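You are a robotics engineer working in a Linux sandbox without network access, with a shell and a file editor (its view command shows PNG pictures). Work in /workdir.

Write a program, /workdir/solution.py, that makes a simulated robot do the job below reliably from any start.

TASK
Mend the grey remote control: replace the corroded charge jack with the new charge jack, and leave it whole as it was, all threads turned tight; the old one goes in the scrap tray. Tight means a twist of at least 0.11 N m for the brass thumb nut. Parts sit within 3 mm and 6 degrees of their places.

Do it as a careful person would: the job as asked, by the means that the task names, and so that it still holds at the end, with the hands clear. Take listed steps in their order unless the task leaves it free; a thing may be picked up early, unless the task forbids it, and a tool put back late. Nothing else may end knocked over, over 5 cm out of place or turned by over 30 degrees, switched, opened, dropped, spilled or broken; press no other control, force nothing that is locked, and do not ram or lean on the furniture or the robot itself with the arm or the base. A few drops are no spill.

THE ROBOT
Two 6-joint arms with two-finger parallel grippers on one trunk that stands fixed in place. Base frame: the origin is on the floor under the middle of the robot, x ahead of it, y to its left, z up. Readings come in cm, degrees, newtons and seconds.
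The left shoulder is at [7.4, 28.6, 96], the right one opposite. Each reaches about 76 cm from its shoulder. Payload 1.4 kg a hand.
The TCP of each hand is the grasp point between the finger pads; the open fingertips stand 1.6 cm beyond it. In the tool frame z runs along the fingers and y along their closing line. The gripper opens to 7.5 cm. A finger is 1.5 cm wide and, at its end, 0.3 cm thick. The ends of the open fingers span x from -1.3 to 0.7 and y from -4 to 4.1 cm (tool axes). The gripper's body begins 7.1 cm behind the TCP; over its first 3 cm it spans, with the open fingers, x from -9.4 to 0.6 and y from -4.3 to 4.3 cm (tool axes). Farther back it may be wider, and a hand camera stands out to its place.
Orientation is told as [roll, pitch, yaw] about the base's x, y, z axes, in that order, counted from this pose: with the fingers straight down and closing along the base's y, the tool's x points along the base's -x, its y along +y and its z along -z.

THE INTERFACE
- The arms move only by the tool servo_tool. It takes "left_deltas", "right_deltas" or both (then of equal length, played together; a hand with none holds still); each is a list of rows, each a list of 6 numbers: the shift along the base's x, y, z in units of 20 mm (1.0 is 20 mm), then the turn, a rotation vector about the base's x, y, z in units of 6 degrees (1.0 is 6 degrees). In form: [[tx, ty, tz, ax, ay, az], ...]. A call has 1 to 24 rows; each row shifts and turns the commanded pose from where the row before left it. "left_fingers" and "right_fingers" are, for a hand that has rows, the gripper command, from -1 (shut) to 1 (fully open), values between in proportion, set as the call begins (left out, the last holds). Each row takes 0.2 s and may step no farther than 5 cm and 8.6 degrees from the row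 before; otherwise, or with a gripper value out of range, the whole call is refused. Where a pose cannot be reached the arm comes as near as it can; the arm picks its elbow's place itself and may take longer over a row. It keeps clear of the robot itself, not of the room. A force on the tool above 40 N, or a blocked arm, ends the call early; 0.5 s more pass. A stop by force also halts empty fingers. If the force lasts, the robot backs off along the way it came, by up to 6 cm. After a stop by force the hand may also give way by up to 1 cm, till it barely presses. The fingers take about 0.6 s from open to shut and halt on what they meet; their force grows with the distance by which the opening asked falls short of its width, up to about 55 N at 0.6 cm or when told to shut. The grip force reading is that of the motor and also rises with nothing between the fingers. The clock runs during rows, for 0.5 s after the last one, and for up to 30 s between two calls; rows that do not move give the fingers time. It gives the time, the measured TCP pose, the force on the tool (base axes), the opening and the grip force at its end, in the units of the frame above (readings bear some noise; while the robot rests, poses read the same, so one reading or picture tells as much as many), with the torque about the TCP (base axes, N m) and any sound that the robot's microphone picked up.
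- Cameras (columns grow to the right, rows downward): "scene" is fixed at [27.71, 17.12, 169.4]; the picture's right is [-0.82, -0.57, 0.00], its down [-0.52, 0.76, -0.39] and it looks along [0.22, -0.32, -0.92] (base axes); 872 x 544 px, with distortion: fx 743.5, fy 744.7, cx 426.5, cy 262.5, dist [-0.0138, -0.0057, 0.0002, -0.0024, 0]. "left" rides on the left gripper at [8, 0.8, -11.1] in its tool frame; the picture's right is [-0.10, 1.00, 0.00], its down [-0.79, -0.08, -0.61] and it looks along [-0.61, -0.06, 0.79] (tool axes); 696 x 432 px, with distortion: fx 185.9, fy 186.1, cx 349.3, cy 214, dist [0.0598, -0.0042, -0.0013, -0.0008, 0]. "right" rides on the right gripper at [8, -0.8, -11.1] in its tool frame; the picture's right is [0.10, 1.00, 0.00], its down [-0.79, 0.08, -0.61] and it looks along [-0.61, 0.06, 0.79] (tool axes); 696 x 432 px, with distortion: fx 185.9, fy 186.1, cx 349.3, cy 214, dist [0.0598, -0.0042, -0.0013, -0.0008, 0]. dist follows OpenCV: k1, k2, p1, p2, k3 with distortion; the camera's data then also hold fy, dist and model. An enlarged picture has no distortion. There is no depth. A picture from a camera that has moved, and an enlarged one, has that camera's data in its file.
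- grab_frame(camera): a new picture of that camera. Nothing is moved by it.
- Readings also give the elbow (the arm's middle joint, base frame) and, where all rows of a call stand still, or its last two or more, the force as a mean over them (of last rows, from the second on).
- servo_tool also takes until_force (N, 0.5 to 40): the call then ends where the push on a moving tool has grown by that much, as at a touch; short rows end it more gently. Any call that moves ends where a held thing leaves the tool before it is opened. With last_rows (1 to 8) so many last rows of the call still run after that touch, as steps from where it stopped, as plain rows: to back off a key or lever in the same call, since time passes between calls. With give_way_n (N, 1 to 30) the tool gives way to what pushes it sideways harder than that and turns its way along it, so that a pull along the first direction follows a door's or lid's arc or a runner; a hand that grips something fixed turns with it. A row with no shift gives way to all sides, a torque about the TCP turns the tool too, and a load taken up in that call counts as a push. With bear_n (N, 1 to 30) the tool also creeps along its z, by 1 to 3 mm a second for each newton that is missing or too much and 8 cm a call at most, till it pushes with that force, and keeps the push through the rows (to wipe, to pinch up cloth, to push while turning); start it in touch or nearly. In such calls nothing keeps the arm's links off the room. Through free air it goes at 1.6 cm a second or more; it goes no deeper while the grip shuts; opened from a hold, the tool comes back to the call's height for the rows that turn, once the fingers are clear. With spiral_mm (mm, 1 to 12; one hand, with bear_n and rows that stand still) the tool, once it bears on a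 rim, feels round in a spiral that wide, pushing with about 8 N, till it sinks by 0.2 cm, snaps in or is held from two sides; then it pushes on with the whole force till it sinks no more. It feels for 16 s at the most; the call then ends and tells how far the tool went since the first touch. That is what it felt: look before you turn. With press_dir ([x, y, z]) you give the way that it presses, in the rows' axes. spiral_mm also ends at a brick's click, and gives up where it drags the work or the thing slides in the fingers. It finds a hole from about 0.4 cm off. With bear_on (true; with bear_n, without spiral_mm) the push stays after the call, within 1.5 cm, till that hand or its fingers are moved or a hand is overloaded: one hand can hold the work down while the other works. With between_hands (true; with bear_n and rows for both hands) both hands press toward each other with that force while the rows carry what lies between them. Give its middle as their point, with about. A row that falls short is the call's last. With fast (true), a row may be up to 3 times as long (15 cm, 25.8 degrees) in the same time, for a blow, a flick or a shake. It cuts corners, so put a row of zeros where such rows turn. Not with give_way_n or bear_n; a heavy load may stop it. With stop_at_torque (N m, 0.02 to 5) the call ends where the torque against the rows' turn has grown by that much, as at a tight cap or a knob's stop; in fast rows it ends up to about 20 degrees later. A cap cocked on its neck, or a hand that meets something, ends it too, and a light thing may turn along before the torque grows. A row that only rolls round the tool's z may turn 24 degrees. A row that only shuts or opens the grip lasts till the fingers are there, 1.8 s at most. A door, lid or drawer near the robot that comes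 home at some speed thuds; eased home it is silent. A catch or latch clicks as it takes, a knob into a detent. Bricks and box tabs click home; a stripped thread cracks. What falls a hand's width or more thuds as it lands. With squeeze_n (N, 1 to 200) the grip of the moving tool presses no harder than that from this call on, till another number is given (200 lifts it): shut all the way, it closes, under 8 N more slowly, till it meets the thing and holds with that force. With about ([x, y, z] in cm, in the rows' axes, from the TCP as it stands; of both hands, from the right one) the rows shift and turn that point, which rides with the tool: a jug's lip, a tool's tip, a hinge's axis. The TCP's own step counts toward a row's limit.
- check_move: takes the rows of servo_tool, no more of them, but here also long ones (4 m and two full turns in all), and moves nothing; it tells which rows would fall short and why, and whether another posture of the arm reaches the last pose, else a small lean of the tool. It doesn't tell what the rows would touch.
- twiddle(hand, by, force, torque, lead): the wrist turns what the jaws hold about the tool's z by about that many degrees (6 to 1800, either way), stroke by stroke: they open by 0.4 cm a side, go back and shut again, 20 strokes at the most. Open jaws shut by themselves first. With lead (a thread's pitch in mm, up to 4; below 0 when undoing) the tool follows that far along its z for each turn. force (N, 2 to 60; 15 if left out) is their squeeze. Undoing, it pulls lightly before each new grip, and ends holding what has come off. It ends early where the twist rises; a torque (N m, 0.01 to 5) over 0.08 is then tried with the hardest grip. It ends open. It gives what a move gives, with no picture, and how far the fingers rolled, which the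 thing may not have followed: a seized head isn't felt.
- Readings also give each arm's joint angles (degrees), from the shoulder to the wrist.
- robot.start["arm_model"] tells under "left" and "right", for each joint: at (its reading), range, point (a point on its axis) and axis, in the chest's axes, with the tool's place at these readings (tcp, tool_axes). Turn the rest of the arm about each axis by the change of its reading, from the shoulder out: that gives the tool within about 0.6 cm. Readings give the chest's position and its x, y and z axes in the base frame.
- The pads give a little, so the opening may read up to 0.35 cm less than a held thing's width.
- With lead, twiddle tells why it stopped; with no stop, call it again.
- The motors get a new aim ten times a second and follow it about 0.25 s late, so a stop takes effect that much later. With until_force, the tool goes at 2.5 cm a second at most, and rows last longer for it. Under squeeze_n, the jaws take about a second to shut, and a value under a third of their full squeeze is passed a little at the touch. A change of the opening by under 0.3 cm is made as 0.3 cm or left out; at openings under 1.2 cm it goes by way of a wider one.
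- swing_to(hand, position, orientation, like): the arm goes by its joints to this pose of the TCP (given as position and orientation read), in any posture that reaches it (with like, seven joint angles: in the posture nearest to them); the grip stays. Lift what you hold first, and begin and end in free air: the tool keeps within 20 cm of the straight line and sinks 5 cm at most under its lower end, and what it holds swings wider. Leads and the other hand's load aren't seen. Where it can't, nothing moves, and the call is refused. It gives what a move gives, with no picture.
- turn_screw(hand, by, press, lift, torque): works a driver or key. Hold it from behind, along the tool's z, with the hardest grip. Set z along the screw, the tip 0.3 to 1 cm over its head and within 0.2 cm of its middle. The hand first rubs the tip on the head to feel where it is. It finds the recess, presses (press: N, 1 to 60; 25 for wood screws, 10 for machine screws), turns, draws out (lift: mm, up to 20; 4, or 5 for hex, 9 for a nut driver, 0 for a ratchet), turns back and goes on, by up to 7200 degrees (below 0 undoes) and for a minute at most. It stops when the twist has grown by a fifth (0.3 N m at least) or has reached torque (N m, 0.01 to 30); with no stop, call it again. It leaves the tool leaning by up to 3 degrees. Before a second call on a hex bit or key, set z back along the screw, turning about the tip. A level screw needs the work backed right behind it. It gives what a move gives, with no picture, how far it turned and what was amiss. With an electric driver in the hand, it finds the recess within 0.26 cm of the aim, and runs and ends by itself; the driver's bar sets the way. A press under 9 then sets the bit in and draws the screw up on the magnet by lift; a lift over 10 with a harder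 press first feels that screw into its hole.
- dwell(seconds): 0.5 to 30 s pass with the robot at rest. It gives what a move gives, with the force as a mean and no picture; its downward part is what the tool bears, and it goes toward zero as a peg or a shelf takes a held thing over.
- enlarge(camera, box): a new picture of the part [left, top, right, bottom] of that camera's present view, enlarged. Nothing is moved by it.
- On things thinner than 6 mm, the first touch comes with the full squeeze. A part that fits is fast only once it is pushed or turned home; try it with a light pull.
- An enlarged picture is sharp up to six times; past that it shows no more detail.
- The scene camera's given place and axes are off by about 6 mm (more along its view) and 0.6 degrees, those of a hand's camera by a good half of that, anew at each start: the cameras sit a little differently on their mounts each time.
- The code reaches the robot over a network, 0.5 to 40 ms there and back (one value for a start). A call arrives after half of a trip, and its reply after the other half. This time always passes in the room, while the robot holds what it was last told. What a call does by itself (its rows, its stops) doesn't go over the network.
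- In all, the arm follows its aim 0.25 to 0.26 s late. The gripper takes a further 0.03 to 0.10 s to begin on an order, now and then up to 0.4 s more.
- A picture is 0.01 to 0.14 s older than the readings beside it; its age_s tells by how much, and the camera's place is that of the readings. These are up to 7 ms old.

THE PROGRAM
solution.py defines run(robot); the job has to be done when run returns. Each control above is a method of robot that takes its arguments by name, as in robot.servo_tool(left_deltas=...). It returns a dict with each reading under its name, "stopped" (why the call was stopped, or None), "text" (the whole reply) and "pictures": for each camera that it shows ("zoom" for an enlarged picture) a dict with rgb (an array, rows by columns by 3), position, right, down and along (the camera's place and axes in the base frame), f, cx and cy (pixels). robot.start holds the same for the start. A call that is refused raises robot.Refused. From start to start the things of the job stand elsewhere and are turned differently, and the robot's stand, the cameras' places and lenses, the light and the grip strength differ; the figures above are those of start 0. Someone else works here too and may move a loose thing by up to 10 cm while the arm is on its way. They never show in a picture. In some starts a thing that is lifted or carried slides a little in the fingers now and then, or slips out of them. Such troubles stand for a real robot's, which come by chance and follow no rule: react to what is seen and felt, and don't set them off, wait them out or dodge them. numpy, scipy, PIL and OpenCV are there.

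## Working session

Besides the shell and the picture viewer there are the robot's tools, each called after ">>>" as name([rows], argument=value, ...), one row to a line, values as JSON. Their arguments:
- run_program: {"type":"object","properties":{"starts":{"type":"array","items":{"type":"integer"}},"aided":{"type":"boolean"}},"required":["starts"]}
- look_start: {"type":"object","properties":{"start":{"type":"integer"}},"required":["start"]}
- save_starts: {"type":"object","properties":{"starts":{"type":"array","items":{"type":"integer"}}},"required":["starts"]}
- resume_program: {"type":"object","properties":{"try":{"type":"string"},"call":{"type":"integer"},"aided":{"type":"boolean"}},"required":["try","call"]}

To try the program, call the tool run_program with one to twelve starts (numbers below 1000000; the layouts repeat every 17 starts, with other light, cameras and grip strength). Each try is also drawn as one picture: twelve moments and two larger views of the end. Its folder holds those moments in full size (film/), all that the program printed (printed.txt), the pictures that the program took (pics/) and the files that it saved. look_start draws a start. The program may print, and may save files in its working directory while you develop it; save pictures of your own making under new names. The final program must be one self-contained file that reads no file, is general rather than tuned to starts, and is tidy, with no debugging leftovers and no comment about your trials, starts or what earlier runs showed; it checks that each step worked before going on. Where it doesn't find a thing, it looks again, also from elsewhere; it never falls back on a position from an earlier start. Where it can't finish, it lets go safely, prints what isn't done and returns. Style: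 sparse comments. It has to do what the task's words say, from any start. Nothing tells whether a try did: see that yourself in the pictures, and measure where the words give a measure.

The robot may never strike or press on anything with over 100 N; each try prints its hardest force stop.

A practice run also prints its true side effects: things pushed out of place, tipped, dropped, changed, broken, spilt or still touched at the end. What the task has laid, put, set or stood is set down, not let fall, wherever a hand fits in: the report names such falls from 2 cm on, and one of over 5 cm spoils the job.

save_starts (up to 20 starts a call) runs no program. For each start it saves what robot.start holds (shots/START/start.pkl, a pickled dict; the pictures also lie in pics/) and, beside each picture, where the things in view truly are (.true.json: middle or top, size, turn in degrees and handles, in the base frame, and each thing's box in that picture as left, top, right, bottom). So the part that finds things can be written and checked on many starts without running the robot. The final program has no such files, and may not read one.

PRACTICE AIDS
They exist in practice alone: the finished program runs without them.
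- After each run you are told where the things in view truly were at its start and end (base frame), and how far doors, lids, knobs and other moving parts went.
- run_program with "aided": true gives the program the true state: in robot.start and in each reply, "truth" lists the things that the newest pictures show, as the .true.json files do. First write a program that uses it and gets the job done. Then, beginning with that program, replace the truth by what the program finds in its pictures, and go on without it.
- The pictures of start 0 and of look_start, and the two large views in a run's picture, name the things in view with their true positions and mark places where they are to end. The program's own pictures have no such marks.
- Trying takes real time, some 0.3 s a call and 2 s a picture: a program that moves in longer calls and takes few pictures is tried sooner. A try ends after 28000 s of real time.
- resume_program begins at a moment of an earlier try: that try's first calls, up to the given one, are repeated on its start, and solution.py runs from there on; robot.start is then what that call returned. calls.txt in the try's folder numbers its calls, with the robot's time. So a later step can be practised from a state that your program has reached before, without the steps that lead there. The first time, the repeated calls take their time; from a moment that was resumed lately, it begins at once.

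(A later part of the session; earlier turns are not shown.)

View /workdir/dev/check617.png

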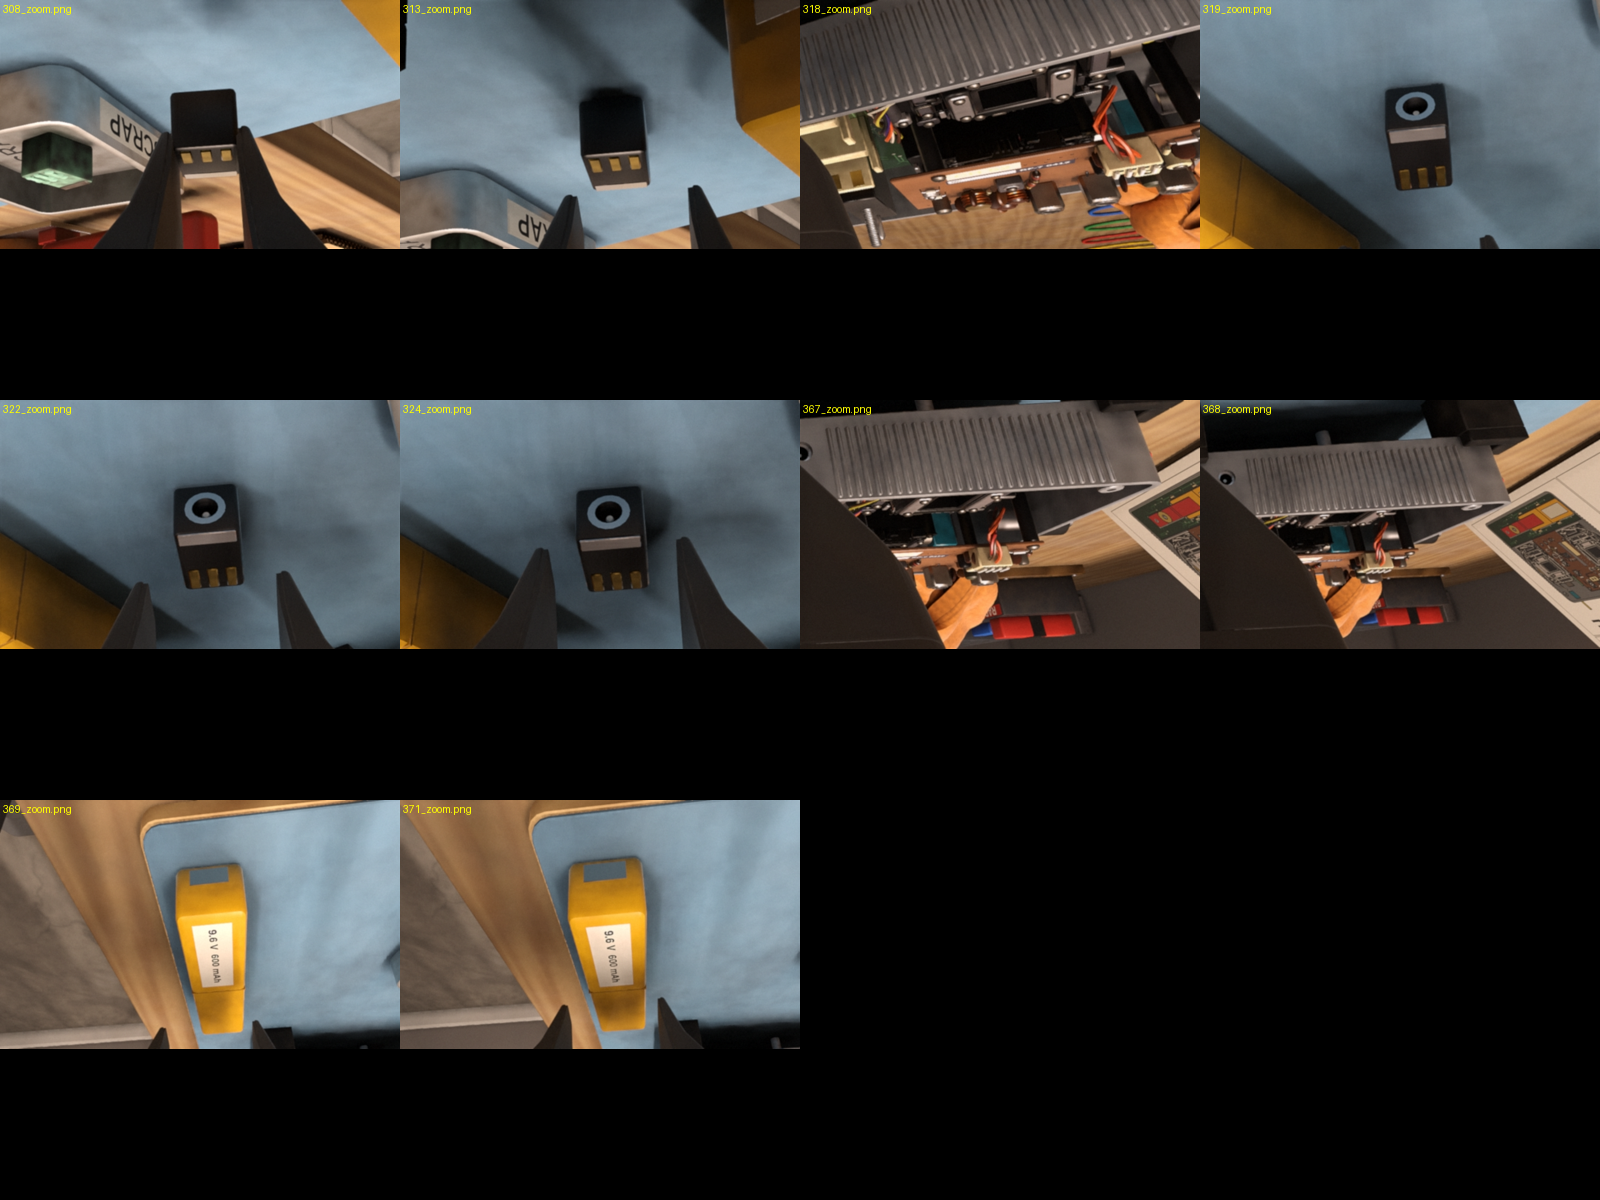

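```bash
cd /workdir && python - <<'E'
from PIL import Image, ImageDraw
import glob,os
fs=sorted(glob.glob('runs/093_start617/pics/*_zoom.png'))
sel=[f for f in fs if 333<=int(os.path.basename(f)[:3])<=366 or 379<=int(os.path.basename(f)[:3])<=396]
print(sel)
W,H=400,250
n=len(sel);c=4;r=(n+c-1)//c
im=Image.new('RGB',(W*c,H*r))
for i,f in enumerate(sel):
    p=Image.open(f).convert('RGB');p.thumbnail((W,H));im.paste(p,((i%c)*W,(i//c)*H))
    ImageDraw.Draw(im).text(((i%c)*W+3,(i//c)*H+3),os.path.basename(f),fill=(255,255,0))
im.save('dev/check617b.png')
E
```

```text
['runs/093_start617/pics/333_zoom.png', 'runs/093_start617/pics/335_zoom.png', 'runs/093_start617/pics/339_zoom.png', 'runs/093_start617/pics/341_zoom.png', 'runs/093_start617/pics/344_zoom.png', 'runs/093_start617/pics/347_zoom.png', 'runs/093_start617/pics/349_zoom.png', 'runs/093_start617/pics/351_zoom.png', 'runs/093_start617/pics/381_zoom.png', 'runs/093_start617/pics/382_zoom.png', 'runs/093_start617/pics/384_zoom.png', 'runs/093_start617/pics/386_zoom.png', 'runs/093_start617/pics/388_zoom.png', 'runs/093_start617/pics/392_zoom.png', 'runs/093_start617/pics/394_zoom.png']
```

View /workdir/dev/check617b.png

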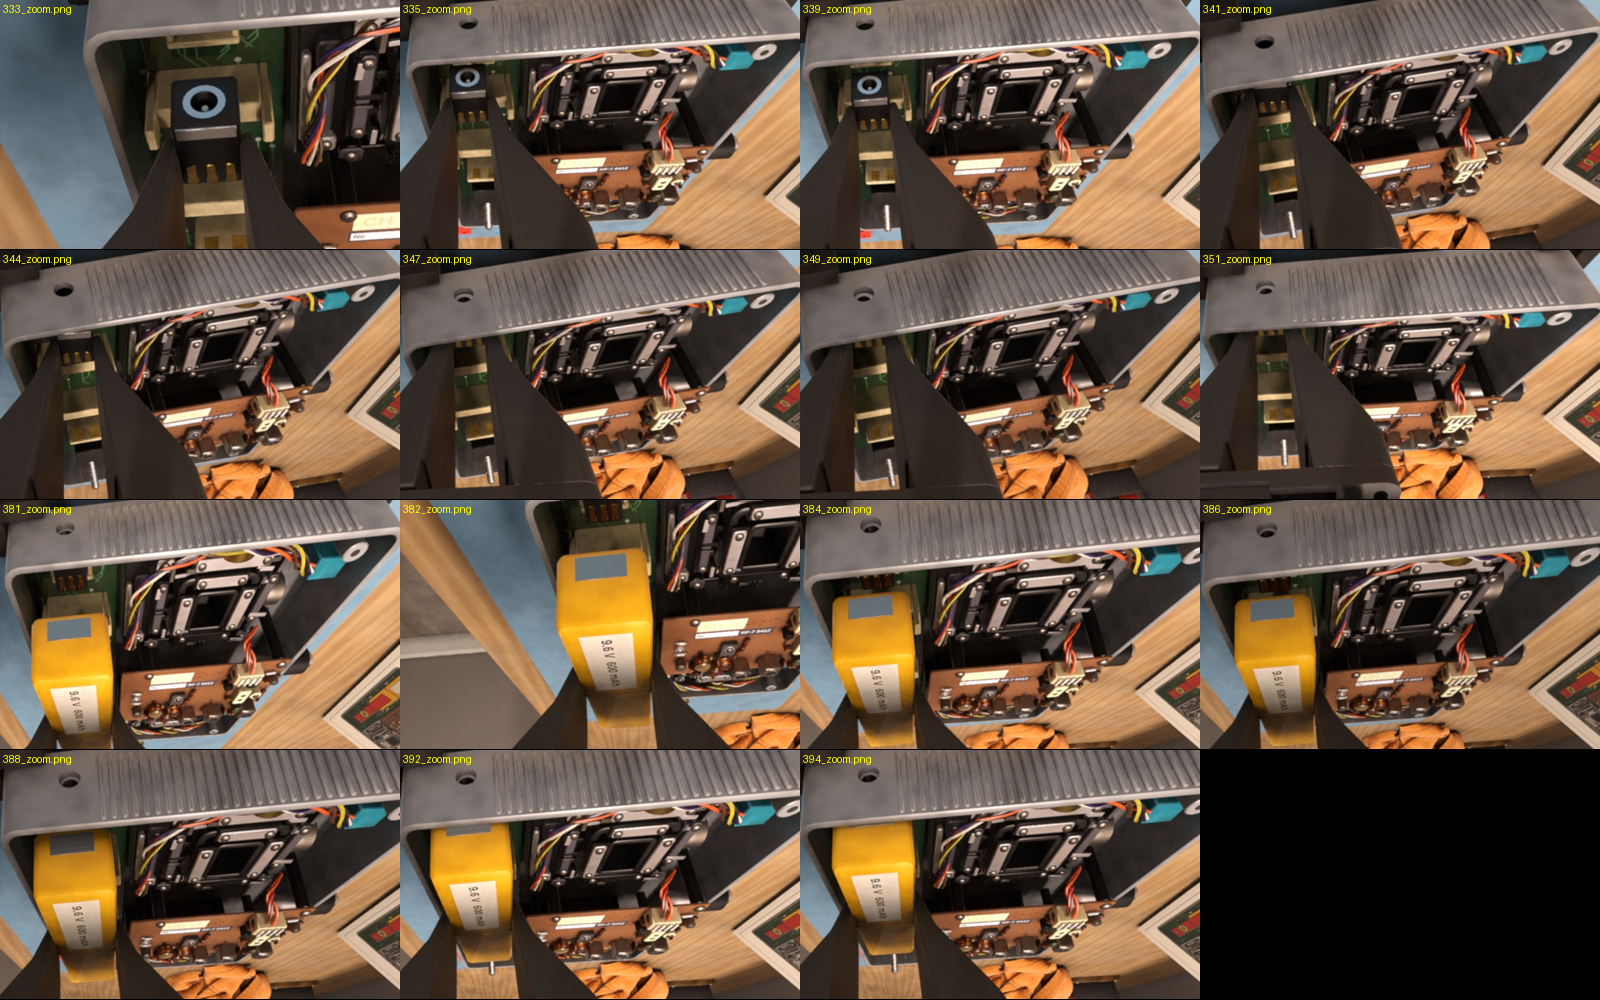

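```bash
cd /workdir && python - <<'E'
import ast,re,collections
s=open('solution.py').read()
t=ast.parse(s)
names=collections.Counter()
for n in ast.walk(t):
    if isinstance(n,ast.Name) and isinstance(n.ctx,ast.Load): names[n.id]+=1
    if isinstance(n,ast.Attribute) and isinstance(n.ctx,ast.Load): names[n.attr]+=1
for n in ast.walk(t):
    if isinstance(n,(ast.FunctionDef,ast.ClassDef)) and names[n.name]==0 and not n.name.startswith('__'): print('unused def',n.name,n.lineno)
for n in t.body:
    if isinstance(n,ast.Assign):
        for x in ast.walk(n.targets[0]):
            if isinstance(x,ast.Name) and names[x.id]==0: print('unused const',x.id)
    if isinstance(n,(ast.Import,ast.ImportFrom)):
        for a in n.names:
            nm=(a.asname or a.name).split('.')[0]
            print('import',nm,names[nm])
for f in ast.walk(t):
    if isinstance(f,ast.FunctionDef):
        st={x.id for x in ast.walk(f) if isinstance(x,ast.Name) and isinstance(x.ctx,ast.Store)}
        ld={x.id for x in ast.walk(f) if isinstance(x,ast.Name) and isinstance(x.ctx,ast.Load)}
        ar={a.arg for a in f.args.args}-{'self'}
        u=(st|ar)-ld-{'_'}
        if u: print('unused local',f.name,f.lineno,u)
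E
echo ---; grep -n -E "open\(|imwrite|imread|pickle|truth|sleep|\.save|np\.load|TODO|debug" solution.py; echo --- comments; grep -n "#" solution.py; echo --- prints; grep -n "print(" solution.py; echo --- ; grep -n -i -E "\b(trial|earlier run|runs? [0-9]|start [0-9])" solution.py
```

```text
unused def run 1933
import contextlib 4
import functools 1
import itertools 17
import cv2 21
import np 246
import gaussian_filter1d 1
import median_filter 0
import Rotation 4
import log_ndtr 2
unused local put_pack_in 1806 {'attempt'}
---
--- comments
36:# ---------------------------------------------------------------- poses
114:# ---------------------------------------------------------------- shapes
115:# An edge sample holds: point, tangent, normal of the face it bounds, normal of a neighbouring
116:# face that must be turned away for it to show, and the colour mix that rises into the face.
189:# One finger's outline as its camera sees it; y is counted from the pad.
238:HOLLOW_REMOTE = [(np.eye(4), (-2.65, -5.3, 2.75), (12.8, 13.65, 6.1)), *REMOTE_BOXES[1:]]  # it stands on four blocks
242:TRUNK = (-30, -22, 0), (14.8, 22, 130)  # in the base frame
269:        self.rolling = np.zeros(3)  # the axis about which it was last tipped
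282:        # Marks that were out of sight may be on any face, so a tumbled part is followed by its outline.
301:        if "jack" in self.name:  # the leaning fingers must pass the case's end wall
340:# ---------------------------------------------------------------- vision
518:# ---------------------------------------------------------------- arms
530:        self.low[2] = 30 * DEG  # the elbow stays well bent
567:    STIFFNESS = np.array([8000, 8000, 8000, 1000, 1000, 1000])  # N cm per radian
568:    JERK = np.array([0.14, 0.2, 0.3, 0.07, 0.05, 0.1]) * DEG  # scatter of a small move
569:    LAG = np.array([[0.6, 0.53, 0.88, 1.25, 1.1, 0.95], [0.6, 0.33, 1.1, 1.25, 1.1, 0.95]]) * DEG  # for each way
570:    LAG_PER_CM = np.outer([0.024, 0.043], [0, 1, 0, 0, 0, 0]) * DEG  # of reach
600:    # Where the tool truly is: the readings, plus joint offsets learnt from pictures.
708:    # Moving: every joint sticks until its command leads by that joint's lag.
827:        if self.cramped:  # the wrist is first leant away from the trunk
836:        if opening is not None and here[2] < 8.5:  # the fingers only open once they are clear
921:# ---------------------------------------------------------------- finding, picking and placing
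952:                along = -9 if T is None else apply(inv(T), end)[1] - turn  # in a bend the part slides toward the end
1034:    # Seeing the parts.
1054:        sunk = norm((place - self.new.seat)[:3, 3]) < 1  # the jack's empty seat has the jack's outline
1064:            vague = sunk or part.tumbled and not part.long  # its size tells too little of its distance
1074:        if part is self.tray:  # its rim's two edges are easily mixed up, so its height is taken as known
1113:                    # Bare faces look alike, so a part that is being righted goes on the same way round.
1142:        if part in (self.old, self.new):  # from there the case's end wall would hide it
1210:        if share < (0.34 if part in (self.nut, self.old) else 0.55):  # their edges are faint
1243:            # A small part's distance is seen badly, so along the line of sight the likeliest shift is taken.
1249:    # Choosing grips and places.
1359:        lift = max([(*step, 1.5) for step in [(0, 0), *circle(1, 4)]],  # clear of the case's lower edge
1368:        part.facing *= -1  # should the grip fail, it may lie the other way round
1515:        if part.long:  # it leans on the lower finger
1520:# ---------------------------------------------------------------- the repair
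1524:TIGHT = 0.27  # N m over the wrist's own drag: well over what is asked, as the reading is rough
1525:PULLING_GRIP = hand_at(0, 0.6, 1.55, -90, -27)  # on the pack, leant clear of the other hand
1548:    # The thumb nut.
1644:            # With so light a grip the fingers slip before the thread is strained.
1660:    # Taking parts out.
1704:                # The arm bends under the pull, so the readings rise before the part does.
1758:    # Putting parts in.
1798:            arm.go(at(0), 0.4)  # a light pinch sets it straight
1888:    # Running the steps.
--- prints
1929:                print(f"While trying to {title}: {trouble}")
1940:            print("Not done: " + "; ".join(title for title, _ in steps[index:]))
1942:    print("The new jack is in, the remote control is whole again, and the old jack is in the scrap tray.")
---
```

```bash
cd /workdir && sed -n 1,60p solution.py && echo ... && tail -n 130 solution.py; for s in 612 613 614 615 616 617 618 619 621 622 623 624; do echo "== $s"; cat runs/093_start$s/printed.txt; done
```

```text
"""Replace the charge jack of the grey remote control.

Lengths are in cm. The work frame has its origin on the mat under the clamp's stud, with y
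along the battery pack and z up. The arms' readings are too coarse for the fits, so each hand
camera finds its own pose from the remote's edges and the hands are steered by that.
"""
import contextlib
import functools
import itertools

import cv2
import numpy as np
from scipy.ndimage import gaussian_filter1d, median_filter
from scipy.spatial.transform import Rotation
from scipy.special import log_ndtr

DEG = np.pi / 180
FINGERS_DOWN = np.diag([-1.0, 1.0, -1.0, 1.0])
TIPS = np.array([0, 0, 1.6])
inv = np.linalg.inv
norm = np.linalg.norm


class Trouble(Exception):
    pass


class Jolt(Trouble):
    """A move was stopped by force."""


class NoRoom(Trouble):
    pass


# ---------------------------------------------------------------- poses

def pose(shift=(0, 0, 0), turn=(0, 0, 0)):
    T = np.eye(4)
    T[:3, :3] = cv2.Rodrigues(np.array(turn, float))[0]
    T[:3, 3] = shift
    return T


def frame(place, axes):
    return pose(place, Rotation.from_matrix(np.transpose(axes)).as_rotvec())


def turn_of(T):
    return Rotation.from_matrix(T[:3, :3]).as_rotvec()


def flat(x, y, z=0.0, yaw=0.0):
    return pose((x, y, z), (0, 0, yaw * DEG))


def yaw_of(T):
    return np.arctan2(-T[0, 1], T[1, 1]) / DEG


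...
        for attempt in range(4):
            arm.fix()
            self.check_load(arm)
            for height, tolerance in ((1.8, slack(0.1, 0.15, 0.25, 1)), (1.1, slack(0.15, 0.25, 0.15, 1))):
                arm.go(at(0, -0.3, height, 4), 0.4)
                arm.align(at(0, -0.3, height, 4), tolerance, looks=3)
            arm.drive([(at(0, 0.15, 1, 4), (0, 1.5, 0), 4)])
            for strength in (0, 1, 1.5, 1.5):
                side = -strength * np.sign(off()[0])
                arm.drive([(at(0.15 * side, 0.1, 0.2), (1.2 * side, 0.7, -3), 8)])
                arm.fix()
                if off()[2] < 0.6 or abs(off()[1]) > 0.4:
                    break
            for push in range(8, 33, 4) if (abs(off()) < (0.18, 0.4, 0.9)).all() else ():
                arm.bears([(at(0, 0, -0.3), (0, 0, -push), 4)])
                arm.fix()
                if off()[2] < 0.12:
                    break
                arm.grip(0, squeeze_n=200)
            if off()[2] < 0.4:
                break
            arm.go(at(0, -0.3, 2.2), 0.4)
        else:
            raise Trouble("the battery pack does not go into its bay")
        arm.drive([(at(0, 0, -0.3), (0, 0, 0), 4)])
        self.let_go_in_seat(arm)
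        if not self.seated(arm, pack):
            raise Trouble("the battery pack is not seated")

    def slide_into_seat(self, arm, jack):
        """The jack is leant and slid along the wall, till its low edge meets the side of its seat."""
        at = lambda x, y, z, roll=0: jack.seat @ pose((x, y, z), (0, -roll * DEG, 0)) @ inv(arm.held)
        arm.go(at(0.3, -0.25, 1, 7), 0.4)
        arm.align(at(0.3, -0.25, 1, 7), slack(0.15, 0.15, 0.25, 2), arm.held[:3, 3], looks=3)
        arm.go(at(0.3, 0.1, 0.9, 7), force=(0, 1, 0))
        arm.go(at(0.3, 0.05, 0.15, 7), 0.3, force=(0, 1, -1))
        side, level = 1, False
        for step in range(9):
            arm.fix()
            x, y, z = (arm.tool @ arm.held - jack.seat)[:3, 3]
            if level and z < 0.28 + 0.02 * step and abs(x) < 0.15:
                return True
            side = np.sign(x) if abs(x) > 0.1 else side
            level = step > 0 and not level and abs(x) < 0.1
            if level:
                arm.go(at(x, y + 0.05, z - 0.45), 0.2, force=(-0.5 * side, 1, -1))
            else:
                arm.go(at(-(0.05 + 0.03 * step) * side, max(y, 0) + 0.05, z - 0.1, 7 * side), 0.2, force=(0, 1, -2.5))
        arm.go(raised(arm.tool, 0.7), 0.4)
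        return False

    def put_new_jack_in(self):
        arm, jack, point = self.left, self.new, (0, 0, 2)
        self.take(jack)
        over = lambda z: jack.seat @ pose((0.2, -0.4, z)) @ inv(arm.held)
        self.use(arm).travel(over(3.8))
        arm.fix()
        self.check_load(arm)
        arm.go(over(3.1), 0.4)
        arm.align(over(3.1), slack(0.25, 0.2, 0.35, 3), arm.held[:3, 3], looks=3)
        arm.heard = ""
        if not any(self.slide_into_seat(arm, jack) for _ in range(3)):
            raise Trouble("the new jack does not go into its seat")
        start = arm.tool
        arm.grip(0, squeeze_n=200)
        arm.relax()
        for push in range(6, 36, 3):
            arm.bears([(start, (0, 0, -push), 2)], point)
            if "snap" in arm.heard:
                break
        else:
            raise Trouble("the new jack does not snap home")
        arm.drive([(start, (0, 0, 0), 5)], point)
        self.let_go_in_seat(arm)

    # Running the steps.

    def recover(self):
        """Leave both hands empty."""
        for arm in self.arms:
            arm.relax()
            if arm.load and arm.empty:
                arm.load.lose(arm.tool @ arm.held)
                arm.load = None
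        for arm in self.arms:
            if arm.load:
                self.use(arm)
                if norm((arm.tool @ arm.held - arm.load.seat)[:3, 3]) < 1.5 and not self.comes_free(arm, 1.2):
                    self.let_go_in_seat(arm)
                else:
                    self.park(arm)

    def withdraw(self):
        for arm in self.arms:
            self.rest(arm)

    def steps(self):
        return [("find the remote control", self.get_bearings),
                ("take the thumb nut off", self.take_nut_off),
                ("lift the pack clamp off", lambda: self.set_aside(self.clamp)),
                ("lift the battery pack out", lambda: self.set_aside(self.pack)),
                ("put the corroded jack in the scrap tray", self.scrap_old_jack),
                ("fit the new jack", self.put_new_jack_in),
                ("put the battery pack back", self.put_pack_in),
                ("put the pack clamp back", self.put_clamp_on),
                ("screw the thumb nut tight", self.put_nut_on),
                ("take the hands away", self.withdraw)]

    def attempt(self, title, step, tries=8):
        for again in range(tries):
            try:
                if again:
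                    self.recover()
                step()
                return True
            except (Trouble, self.robot.Refused) as trouble:
                print(f"While trying to {title}: {trouble}")
        return False


def run(robot):
    job = Repair(robot)
    steps = job.steps()
    for index, step in enumerate(steps):
        if not job.attempt(*step):
            job.attempt("let go", job.recover, 2)
            job.attempt(*steps[-1], 2)
            print("Not done: " + "; ".join(title for title, _ in steps[index:]))
            return
    print("The new jack is in, the remote control is whole again, and the old jack is in the scrap tray.")
== 612
While trying to fit the new jack: the new jack has moved
The new jack is in, the remote control is whole again, and the old jack is in the scrap tray.
== 613
While trying to take the thumb nut off: the right arm stopped: stopped in row 5 (right hand): the held thing left the tool; the commanded pose is now the measured one
The new jack is in, the remote control is whole again, and the old jack is in the scrap tray.
== 614
The new jack is in, the remote control is whole again, and the old jack is in the scrap tray.
== 615
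While trying to fit the new jack: the new jack has moved
The new jack is in, the remote control is whole again, and the old jack is in the scrap tray.
== 616
The new jack is in, the remote control is whole again, and the old jack is in the scrap tray.
== 617
While trying to put the pack clamp back: the pack clamp has moved
While trying to screw the thumb nut tight: the thumb nut is not down on the clamp
The new jack is in, the remote control is whole again, and the old jack is in the scrap tray.
== 618
The new jack is in, the remote control is whole again, and the old jack is in the scrap tray.
== 619
While trying to fit the new jack: the left arm stopped: stopped in row 9 (left hand): the held thing left the tool; the commanded pose is now the measured one
While trying to put the pack clamp back: the pack clamp has moved
While trying to screw the thumb nut tight: the right arm stopped: stopped in row 7 (right hand): the held thing left the tool; the commanded pose is now the measured one
While trying to screw the thumb nut tight: the right arm stopped: stopped in row 8 (right hand): the held thing left the tool; the commanded pose is now the measured one
The new jack is in, the remote control is whole again, and the old jack is in the scrap tray.
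== 621
The new jack is in, the remote control is whole again, and the old jack is in the scrap tray.
== 622
While trying to fit the new jack: the new jack has moved
While trying to fit the new jack: the new jack has moved
The new jack is in, the remote control is whole again, and the old jack is in the scrap tray.
== 623
The new jack is in, the remote control is whole again, and the old jack is in the scrap tray.
== 624
While trying to fit the new jack: the new jack has moved
The new jack is in, the remote control is whole again, and the old jack is in the scrap tray.
```

```bash
cd /workdir && sed -n 60,520p solution.py
```

```text
def levelled(T):
    return flat(*T[:3, 3], yaw_of(T))


def hand_at(x, y, z, yaw, pitch=0.0):
    """Tool pose with the fingertips at x, y, z; pitch below 0 leans the wrist toward the camera."""
    return flat(x, y, z, yaw) @ pose(turn=(0, pitch * DEG, 0)) @ FINGERS_DOWN @ pose(-TIPS)


def raised(T, height):
    return pose((0, 0, height)) @ T


def turned(T, turn, about):
    return pose(about, turn) @ pose(-np.asarray(about)) @ T


def apply(T, points):
    return np.asarray(points, float) @ T[:3, :3].T + T[:3, 3]


def gap(T, goal):
    """Shift and turn that take T to goal, in the outer frame's axes."""
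    return np.r_[goal[:3, 3] - T[:3, 3], turn_of(goal @ inv(T))]


def advanced(T, step):
    moved = pose(turn=step[3:]) @ T
    moved[:3, 3] = T[:3, 3] + step[:3]
    return moved


def between(a, b):
    """The pose midway between two points, with y along them and x level."""
    x, y, z = b - a
    return flat(*(a + b) / 2, np.arctan2(-x, y) / DEG) @ pose(turn=(np.arctan2(z, np.hypot(x, y)), 0, 0))


def crossing(first, second):
    """The point nearest to two rays, each a start and a direction, and how far they pass each other."""
    (p, u), (q, v) = first, second
    s, t = np.linalg.lstsq(np.c_[u, -v], q - p, rcond=None)[0]
    return (p + s * u + q + t * v) / 2, norm(p + s * u - q - t * v)


def spread(shift, degrees):
    return np.r_[np.ones(3) * shift, np.ones(3) * degrees * DEG]


def corners(low, high):
    return np.array(list(itertools.product(*zip(low, high))), float)


# ---------------------------------------------------------------- shapes
# An edge sample holds: point, tangent, normal of the face it bounds, normal of a neighbouring
# face that must be turned away for it to show, and the colour mix that rises into the face.

LIGHT, DARK, BLACK, GREEN = (0.33, 0.34, 0.33), (-0.33, -0.34, -0.33), (0.3, -0.15, -0.9), (-1, 2.2, -1.5)
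WARM, RED, YELLOW, GOLD, WHITE = (1, 0, -0.5), (1, -1, 0), (0.5, 0.5, -1), (1, 0.3, -0.5), (0, 0, 1)
TEAL, ANY = (-1.5, 1.5, 0.4), (0, 0, 0)
UP, DOWN = (0, 0, 1), (0, 0, -1)


def line(a, b, colour, face=UP, away=ANY, step=0.15, margin=0.1):
    a, b = np.array(a, float), np.array(b, float)
    length = norm(b - a)
    along = (b - a) / length
    places = np.linspace(margin, length - margin, max(2, int((length - 2 * margin) / step)))
    return np.array([[a + s * along, along, face, away, colour] for s in places])


def patch(x0, x1, y0, y1, z, colour, **spacing):
    ring = [(x0, y0, z), (x1, y0, z), (x1, y1, z), (x0, y1, z)]
    return np.concatenate([line(ring[i - 1], ring[i], colour, **spacing) for i in range(4)])


def prism(ring, z0, z1, colour, **spacing):
    """The outline of an upright convex body."""
    low, high = (np.c_[ring, np.full(len(ring), z)] for z in (z0, z1))
    sides = np.cross(np.roll(low, -1, 0) - low, UP)
    sides /= norm(sides, axis=1, keepdims=True)
    runs = []
    for i in range(len(ring)):
        for a, b, left, right in ((high[i - 1], high[i], UP, sides[i - 1]),
                                  (low[i - 1], low[i], sides[i - 1], DOWN),
                                  (low[i], high[i], sides[i - 1], sides[i])):
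            runs += [line(a, b, colour, left, right, **spacing), line(b, a, colour, right, left, **spacing)]
    return np.concatenate(runs)


def block(low, high, colour, **spacing):
    (x0, y0, z0), (x1, y1, z1) = low, high
    return prism([(x0, y0), (x1, y0), (x1, y1), (x0, y1)], z0, z1, colour, **spacing)


def circle(radius, count):
    angles = np.arange(count) * 2 * np.pi / count
    return radius * np.c_[np.cos(angles), np.sin(angles)]


def disc(x, y, z, radius, colour, count=12):
    return np.array([[(x + radius * c, y + radius * s, z), (-s, c, 0), UP, ANY, colour]
                     for c, s in circle(1, count)])


def carried(T, edges):
    out = edges.copy()
    out[:, :4] = edges[:, :4] @ T[:3, :3].T
    out[:, 0] += T[:3, 3]
    return out


REMOTE_EDGES = np.concatenate([
    patch(-2.37, 12.53, -5.018, 13.369, 6.057, DARK, step=0.3, margin=1.0),
    block((2.31, 1.095, 6.73), (11.65, 7.165, 6.87), WARM, step=0.3, margin=0.05),
    patch(4.082, 6.483, 5.858, 6.765, 6.9, LIGHT),
    patch(4.065, 6.292, 5.262, 5.698, 6.9, LIGHT),
    patch(7.92, 8.477, 8.432, 10.886, 5.47, LIGHT, step=0.2),
    patch(5.139, 5.671, 8.39, 10.743, 5.47, LIGHT, step=0.2),
    patch(7.922, 8.472, -2.639, -0.165, 5.47, LIGHT, step=0.2),
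    patch(5.127, 5.671, -2.691, -0.308, 5.47, LIGHT, step=0.2)])
NEW_JACK_TOP = np.concatenate([
    patch(-0.645, 0.645, 0.63, 0.972, 1.4, LIGHT),
    *(patch(x - 0.1, x + 0.1, -0.975, -0.315, 1.4, GOLD, margin=0.06) for x in (-0.45, 0, 0.45))])
OLD_JACK_TOP = np.concatenate([
    patch(-0.7, 0.7, -1.075, 0.63, 1.4, TEAL),
    *(patch(x - 0.12, x + 0.12, -0.975, -0.1, 1.5, TEAL, margin=0.06) for x in (-0.45, 0, 0.45))])

# One finger's outline as its camera sees it; y is counted from the pad.
FINGER = np.array([(-2.305, 0.025, -0.53), (-0.535, 0, 1.487), (0.503, 0.021, 1.578),
                   (0.6, 0.267, 1.6), (0.608, 0.763, -1.214), (0.65, 1.888, -3.966),
                   (0.7, 3.4, -7.3), (-9.4, 0.1, -7.3)])


def finger_outlines(width):
    return [(FINGER + (0, width / 2, 0)) * (1, side, 1) for side in (1, -1)]


def finger_edges(width):
    plus, minus = finger_outlines(width)
    runs = [*zip(plus[1:6], plus[:5]), *zip(minus[:5], minus[1:6])]
    return np.concatenate([line(a, b, DARK, (0.6, 0, -0.8), step=min(0.12, norm(b - a) / 15),
                                margin=max(0.08, 0.15 * norm(b - a))) for a, b in runs])


def wire(runs, step):
    return np.concatenate([np.linspace(a, b, int(norm(b - a) / step) + 2) for a, b in runs])


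def box_edges(boxes):
    return [(a, b) for box in boxes for a, b in itertools.combinations(corners(*box), 2) if (a != b).sum() == 1]


@functools.cache
def hand_points(width):
    """Points on the outside of the hand, its camera and its wrist."""
    fingers = [(outline[i - 1], outline[i]) for outline in finger_outlines(width) for i in range(len(FINGER))]
    boxes = [((-9.4, -4.8, -12), (0.7, 4.8, -7.1)), ((0, -2.5, -14), (10, 2.5, -9.3)),
             ((-8, -3.5, -25), (-0.8, 3.5, -12))]
    return np.r_[wire(fingers, 0.6), wire(box_edges(boxes), 0.9)]


def clearance(points, boxes):
    least = np.inf
    for place, low, high in boxes:
        local = apply(inv(place), points)
        outside = np.maximum(np.subtract(low, local), local - high)
        least = min(least, (norm(np.maximum(outside, 0), axis=1) + np.minimum(outside.max(1), 0)).min())
    return least


BENCH_HEIGHT = 75.2
MAT, MAT_THICKNESS = np.array([(-9.4, -26.6), (20.6, 30.9)]), 1.2
REMOTE_BOXES = [(np.eye(4), *box) for box in (
    ((-2.65, -5.3, 0), (12.8, 13.65, 6.1)), ((1.9, -4, 6), (12, 12.3, 7.2)), ((2.3, 1, 7), (11.7, 7.2, 8.2)),
    ((12.8, -4, 1), (14.7, 12.5, 6)), ((-0.3, -0.3, 6), (0.3, 0.3, 8.3)),
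    *(((x, y, 0), (x + 3, y + 3, 3.3)) for x in (-3.6, 10.75) for y in (-6.25, 11.6)))]
HOLLOW_REMOTE = [(np.eye(4), (-2.65, -5.3, 2.75), (12.8, 13.65, 6.1)), *REMOTE_BOXES[1:]]  # it stands on four blocks
OPEN_SIDES = [(flat(-2.65, 4.2), 7), (flat(5.1, 13.65, 0, -90), 5.3), (flat(5.1, -5.3, 0, 90), 5.3)]
KEEP_OUT = [(np.eye(4), *box) for box in (
    ((23, -60, 0), (60, 60, 35)), ((6, 37.5, 0), (60, 60, 5)), ((8, -60, 0), (60, -30, 7)))]
TRUNK = (-30, -22, 0), (14.8, 22, 130)  # in the base frame


def over_mat(place):
    """How far inside the mat's edge each of these places is."""
    place = np.asarray(place)[..., :2]
    return np.minimum(place - MAT[0], MAT[1] - place).min(-1)


UPRIGHT, SIDES, ENDS = (0, 0), [(0, 90), (0, -90)], [(90, 0), (-90, 0)]


class Part:
    """A loose thing. Its frame lies on its underside, turned like the work frame when it is seated.

    It is made of blocks, the first of which is gripped. A lie tells by how many degrees it
    is tipped about x and y.
    """

    def __init__(self, name, blocks, edges, falls=(), seat=None, hold=(0, 0.35), yaw=90, weight=0.0, hue=None):
        self.name, self.hold, self.yaw, self.weight, self.hue = name, hold, yaw, weight, hue
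        self.solid, self.drawing = np.concatenate([corners(*block) for block in blocks]), edges
        self.core, self.wire = np.subtract(blocks[0][1], blocks[0][0]), wire(box_edges(blocks), 0.7)
        self.long, self.thinnest, self.facing = self.core[1] > 5, np.diff(blocks, axis=1).min(), 1
        self.lies = [UPRIGHT, *falls]
        self.seat = None if seat is None else pose(seat)
        self.pose = self.lost_at = None
        self.rolling = np.zeros(3)  # the axis about which it was last tipped
        self.lay(UPRIGHT)

    def lay(self, lie):
        about_x, about_y = np.radians(lie)
        tipped = pose(turn=(about_x, 0, 0)) @ pose(turn=(0, about_y, 0)) @ pose((0, 0, -self.core[2] / 2))
        self.tipped = raised(tipped, -apply(tipped, self.solid)[:, 2].min())
        self.points, self.marked = apply(self.tipped, self.solid), carried(self.tipped, self.drawing)
        self.box = np.array([self.points.min(0), self.points.max(0)])
        self.size = self.box[1] - self.box[0]
        self.lie, self.tumbled = lie, lie != UPRIGHT
        self.righting = -np.sign((0, about_y, 0) if about_y else (about_x, 0, 0))
        self.round = "nut" in self.name and not self.tumbled
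        # Marks that were out of sight may be on any face, so a tumbled part is followed by its outline.
        self.edges = self.marked[self.marked[:, 3].any(1)] if self.tumbled else self.marked

    def lose(self, place):
        self.pose, self.lost_at = None, place[:3, 3]

    def corners(self, margin=0.0):
        return corners(self.box[0] - margin, self.box[1] + margin)

    def across(self, grip):
        return self.core[0] if self.round else round(abs(grip[:3, 1] @ self.tipped[:3, :3]) @ self.core, 2)

    def grip(self, pitch=-11, turn=0):
        """The tool's pose in the part's frame."""
        y, z = self.hold
        if self.tumbled:
            centre = apply(self.tipped, (0, y, self.core[2] / 2))
            depth = 0.8 - abs(self.tipped[2, [0, 2]]) @ self.core[[0, 2]] / 2 if self.long else 0.2
            return hand_at(*centre, self.yaw + turn, pitch) @ pose((0, 0, depth))
        if "jack" in self.name:  # the leaning fingers must pass the case's end wall
            y = min(0, 0.27 + 2.2 * np.tan(pitch * DEG)) * (turn == 0)
        return hand_at(0, y, z + 0.6 * abs(np.sin(pitch * DEG)), self.yaw + turn, pitch)

    def tipping(self, grip):
        """How to hold the tumbled part on the mat so that it settles on its next face, or None."""
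        hand = hand_points(self.across(grip) + 0.6)
        for degrees in (90, 80, 70, 60) if self.long else (90, 80, 70):
            T = pose(turn=self.righting * degrees * DEG)
            T = raised(T, -apply(T, self.points)[:, 2].min())
            if (apply(T @ grip, hand)[:, 2] > np.where(hand[:, 2] > -7, -0.2, 0.3 if self.long else 1.2)).all():
                return T
        return None


def make_parts():
    nut = [prism(circle(0.88, 20), 0.03, 1.37, YELLOW, margin=0.07),
           disc(0, 0, 1.4, 0.86, ANY, 20), disc(0, 0, 1.4, 0.31, DARK)]
    nut += [carried(pose((0, 0, 1.4), (np.pi, 0, 0)), edges) for edges in nut[1:]]
    base = block((-0.9, -2.8, 0), (0.9, 2.75, 1), RED, margin=0.3)
    tongue = block((-0.9, 2.35, 1.4), (0.9, 7, 1.75), RED, margin=0.2)
    holes = np.r_[disc(0, -2, 1, 0.25, (-1, 0, 0)), disc(0, 0, 1, 0.3, (-1, 0, 0))]
    clamp = [base[base[:, 0, 1] < 1.8], tongue[tongue[:, 0, 1] > 3], holes,
             carried(pose((0, 0, 1), (0, np.pi, 0)), holes)]
    pack = [block((-1.38, -4.95, 0.05), (1.38, 4.95, 2.71), YELLOW, step=0.3, margin=0.5),
            patch(-0.807, 0.807, 0.52, 4.54, 2.81, WHITE, step=0.2)]
    jack_body, jack_fit = [((-0.75, -1.1, 0), (0.75, 1.1, 1.4))], ((0, 12.25, 3.3), (0, 0.6), -90)
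    jack = lambda colour, step: block((-0.72, -1.075, 0), (0.72, 1.075, 1.33), colour, step=step, margin=0.2)
    tray = block((-3.45, -4.45, 0.1), (3.45, 4.45, 1.8), WARM, step=0.3, margin=0.9)
    return (Part("thumb nut", [((-0.9, -0.9, 0), (0.9, 0.9, 1.4))], np.concatenate(nut), SIDES[:1], (0, 0, 7.3)),
            Part("pack clamp", [((-0.9, -2.8, 0), (0.9, 2.75, 1)), ((-0.9, 2.35, 1.4), (0.9, 7, 1.75))],
                 np.concatenate(clamp), [*SIDES, (8, 180)], (0, 0, 6.3), (0.8, 0.35), hue=is_red),
            Part("battery pack", [((-1.4, -5, 0), (1.4, 5, 2.8))], np.concatenate(pack), SIDES,
                 (0, 8.3, 4.9), (0, 1.3), -90, weight=2.0, hue=is_yellow),
            Part("corroded jack", jack_body, jack(GREEN, 0.1), ENDS[:1], *jack_fit),
            Part("new jack", jack_body, np.concatenate([jack(BLACK, 0.25), NEW_JACK_TOP]), SIDES + ENDS, *jack_fit),
            Part("scrap tray", [((-3.5, -4.5, 0), (3.5, 4.5, 1.8))], tray))


# ---------------------------------------------------------------- vision

class Shot:
    """A picture; points are given to it in the camera's frame."""

    def __init__(self, picture):
        self.rgb = np.asarray(picture["rgb"], np.float32)
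        self.f = picture["f"]
        self.centre = np.array([picture["cx"], picture["cy"]])
        self.k1, self.k2 = picture.get("dist", (0, 0))[:2]
        self.given = frame(picture["position"], [picture[k] for k in ("right", "down", "along")])
        self.size = np.array(self.rgb.shape[1::-1])
        self.clear = np.ones(self.rgb.shape[:2], np.uint8)

    def pixels(self, points):
        ray = points[..., :2] / np.maximum(points[..., 2:], 0.05)
        r2 = np.minimum((ray ** 2).sum(-1, keepdims=True), 6)
        return self.f * ray * (1 + self.k1 * r2 + self.k2 * r2 ** 2) + self.centre

    def hide(self, points, hull=True, border=2):
        outline = np.clip(self.pixels(points), -9000, 9000).round().astype(np.int32)
        outline = cv2.convexHull(outline) if hull else outline
        cv2.fillPoly(self.clear, [outline], 0)
        cv2.polylines(self.clear, [outline], True, 0, 2 * border)

    def shows(self, uv):
        inside = ((uv > 3) & (uv < self.size - 4)).all(-1)
        at = np.where(inside[..., None], uv, 0).round().astype(int)
        return inside & (self.clear[at[..., 1], at[..., 0]] > 0)

    @staticmethod
    def facing(edges):
        return ((edges[:, 2] * edges[:, 0]).sum(1) < 0) & ((edges[:, 3] * edges[:, 0]).sum(1) >= 0)

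    def share_shown(self, edges):
        return self.visible(edges)[0].sum() / self.facing(edges).sum()

    def visible(self, edges):
        """The samples that should show, with their pixels and inward normals."""
        uv = self.pixels(edges[:, 0])
        keep = self.facing(edges) & self.shows(uv) & (edges[:, 0, 2] > 1)
        along = self.pixels(edges[keep, 0] + 0.01 * edges[keep, 1]) - uv[keep]
        along /= norm(along, axis=1, keepdims=True) + 1e-12
        return keep, uv[keep], along[:, ::-1] * (1, -1)

    def offsets(self, uv, normals, colours, reach):
        """Distance along each normal to the nearest strong edge of the right colour."""
        s = np.arange(-reach - 2, reach + 2.01, 0.5)
        profile = 0
        for aside in (-1, 0, 1):
            start = uv + aside * normals[:, ::-1] * (1, -1)
            at = (start[:, None] + normals[:, None] * s[:, None]).astype(np.float32)
            profile = profile + cv2.remap(self.rgb, at[..., 0], at[..., 1], cv2.INTER_LINEAR,
                                          borderMode=cv2.BORDER_REPLICATE) / 3
        change = 2 * gaussian_filter1d(profile, 1.6, axis=1, order=1, mode="nearest")
        slope = np.where(colours.any(1)[:, None], np.einsum("nsc,nc->ns", change, colours), norm(change, axis=2) / 2)
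        middle = slope[:, 1:-1]
        peak = (middle >= slope[:, :-2]) & (middle > slope[:, 2:]) & (abs(s[1:-1]) <= reach)
        score = np.where(peak, middle, 0) * np.exp(-0.5 * (s[1:-1] / reach) ** 2)
        rows, k = np.arange(len(uv)), score.argmax(1) + 1
        a, b, c = slope[rows, k - 1], slope[rows, k], slope[rows, k + 1]
        found = score.max(1) > 2.5
        return np.where(found, s[k] + 0.25 * (a - c) / np.minimum(a - 2 * b + c, -1e-6), 0), found

    def best_shifts(self, guesses, radius, coarse):
        """For each set of edge samples: how well it matches at best, and that shift in pixels."""
        small = cv2.GaussianBlur(np.sqrt(self.rgb + 10), (0, 0), 0.9 * coarse)[::coarse, ::coarse]
        r = int(np.ceil(radius / coarse))
        slopes = np.pad(np.array(np.gradient(small, axis=(1, 0))), ((0, 0), (r, r + 1), (r, r + 1), (0, 0)))
        fields = {}
        for edges in guesses:
            keep, uv, normals = self.visible(edges)
            total = np.zeros((2 * r + 1, 2 * r + 1), np.float32)
            for (u, v), n, colour in zip((uv / coarse).round().astype(int), normals.astype(np.float32),
                                         map(tuple, edges[keep, 4])):
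                if colour not in fields:
                    field = slopes @ np.float32(colour if any(colour) else LIGHT)
                    fields[colour] = field / (norm(field, axis=0) + 0.25)
                window = fields[colour][:, v:v + 2 * r + 1, u:u + 2 * r + 1]
                total += np.maximum(n[0] * window[0] + n[1] * window[1], 0 if any(colour) else -0.8) ** 2
            place = np.unravel_index(total.argmax(), total.shape)
            yield total.max() / (len(uv) + 10), (np.array(place[::-1]) - r) * float(coarse)

    def fit(self, view, edges, doubt, shift, coarse):
        """Pull an edge model with the pose `view` onto the picture, starting `shift` pixels aside."""
        D, matched = np.eye(4), None
        for reach in [0, *(coarse * np.array([4, 3, 3, 2.5, 2, 1.5, 1, 1, 0.75]))]:
            T = view @ D
            seen = carried(T, edges)
            keep, uv, normals = self.visible(seen)
            if keep.sum() < 8:
                return D, 0.0, 0
            if reach:
                offset, found = self.offsets(uv, normals, seen[keep, 4], reach)
                weight = found / (1 + (offset / max(0.3 * coarse, reach / 3)) ** 2) ** 2
                matched = found & (abs(offset) < coarse / 2)
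            else:
                offset, weight = normals @ shift, np.ones(len(uv))
            points = seen[keep, 0]
            pull = np.c_[normals, -(normals * points[:, :2]).sum(1) / points[:, 2]]
            pull = (pull * self.f / points[:, 2:]) @ T[:3, :3]
            J = np.c_[pull, np.cross(edges[keep, 0], pull)]
            weight = weight * (2 / coarse) ** 2
            step = np.linalg.solve(J.T @ (J * weight[:, None]) + np.diag(doubt ** -2.0),
                                   J.T @ (weight * offset) - gap(np.eye(4), D) / doubt ** 2)
            D = D @ pose(step[:3], step[3:])
        return D, matched.mean(), matched.sum()

    def match(self, view, edges, doubt, radius, guesses=(np.eye(4),), coarse=2):
        """Correct the pose `view` of an edge model; doubt is its uncertainty in its own axes.

        Gives the correction, the share of the visible samples that match, and their number.
        """
        thinned = edges[::1 + self.visible(carried(view, edges))[0].sum() // 200]
        starts = zip(self.best_shifts([carried(view @ g, thinned) for g in guesses], radius, coarse), guesses)
        fits = []
        for (_, shift), guess in sorted(starts, key=lambda start: -start[0][0])[:4]:
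            D, share, count = self.fit(view @ guess, edges, doubt, shift, coarse)
            fits.append((guess @ D, share, count))
        return max(fits, key=lambda found: found[1] * found[2] / (found[2] + 10))

    def colours(self, points):
        """The colours at these points, and whether each of them shows."""
        uv = self.pixels(points).astype(np.float32)
        smooth = cv2.GaussianBlur(self.rgb, (0, 0), 0.8)
        return cv2.remap(smooth, uv[..., 0], uv[..., 1], cv2.INTER_LINEAR), self.shows(uv) & (points[..., 2] > 1)


def grid(low, high, z, step):
    x, y = np.meshgrid(*(np.arange(a, b, step) for a, b in zip(low, high)))
    return np.dstack([x, y, np.full(x.shape, z)])


def blobs(mask, places, thin=3):
    """The places of each connected patch of a mask."""
    mask = cv2.morphologyEx(mask.astype(np.uint8), cv2.MORPH_OPEN, np.ones((thin, thin), np.uint8))
    count, labels = cv2.connectedComponents(mask)
    return [places[labels == label] for label in range(1, count)]


def tints(rgb):
    """How much redder than green, and how much greener than blue, whatever the brightness."""
    logs = np.log(rgb + 8)
    return logs[..., 0] - logs[..., 1], logs[..., 1] - logs[..., 2]


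def is_red(rgb):
    redder, greener = tints(rgb)
    return (redder > 0.3) & (greener < 0.45 * redder)


def is_yellow(rgb):
    redder, greener = tints(rgb)
    return (greener > 0.5) & (redder < 0.45 * greener)


def spot_remote(shot, height):
    """The work frame that best explains a red clamp, a yellow pack and a dark case on the blue mat."""
    step, half = 0.35, 17.5
    places = grid((5, -55), (85, 55), height + 7, step)
    rgb, shown = shot.colours(apply(inv(shot.given), places))
    light = rgb.max(-1) / np.percentile(shot.rgb.max(-1), 80)
    signs = [is_red(rgb) & (light > 0.3), is_yellow(rgb) & (light > 0.3),
             (sum(tints(rgb)) < -0.15) & (light > 0.25), light < 0.5]
    middle, best = pose((5.1, 4.2, 0)), (-np.inf, None)
    for yaw in range(-180, 180, 4):
        local = apply(middle @ flat(0, 0, 0, -yaw), grid((-half, -half), (half, half), 0, step))
        within = lambda x, y, dx, dy: (abs(local[..., :2] - (x, y)) < (dx, dy)).all(-1) * np.float32(1)
        areas = (within(0, 2.1, 0.9, 4.9), within(0, 8.3, 1.4, 5),
                 within(5.1, 4.2, 12, 14) - within(5.1, 4.2, 8.5, 10.5), within(7.2, 4.2, 5.2, 9))
        score = np.prod([cv2.matchTemplate(np.float32(np.where(shown, sign, 0.1)), area / area.sum(), cv2.TM_CCORR)
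                         + 0.02 for sign, area in zip(signs, areas)], axis=0)
        v, u = np.unravel_index(score.argmax(), score.shape)
        if score.max() ** 0.25 > best[0]:
            best = (score.max() ** 0.25, flat(*(places[v, u, :2] + half), height, yaw) @ inv(middle))
    return best


# ---------------------------------------------------------------- arms

class Chain:
```

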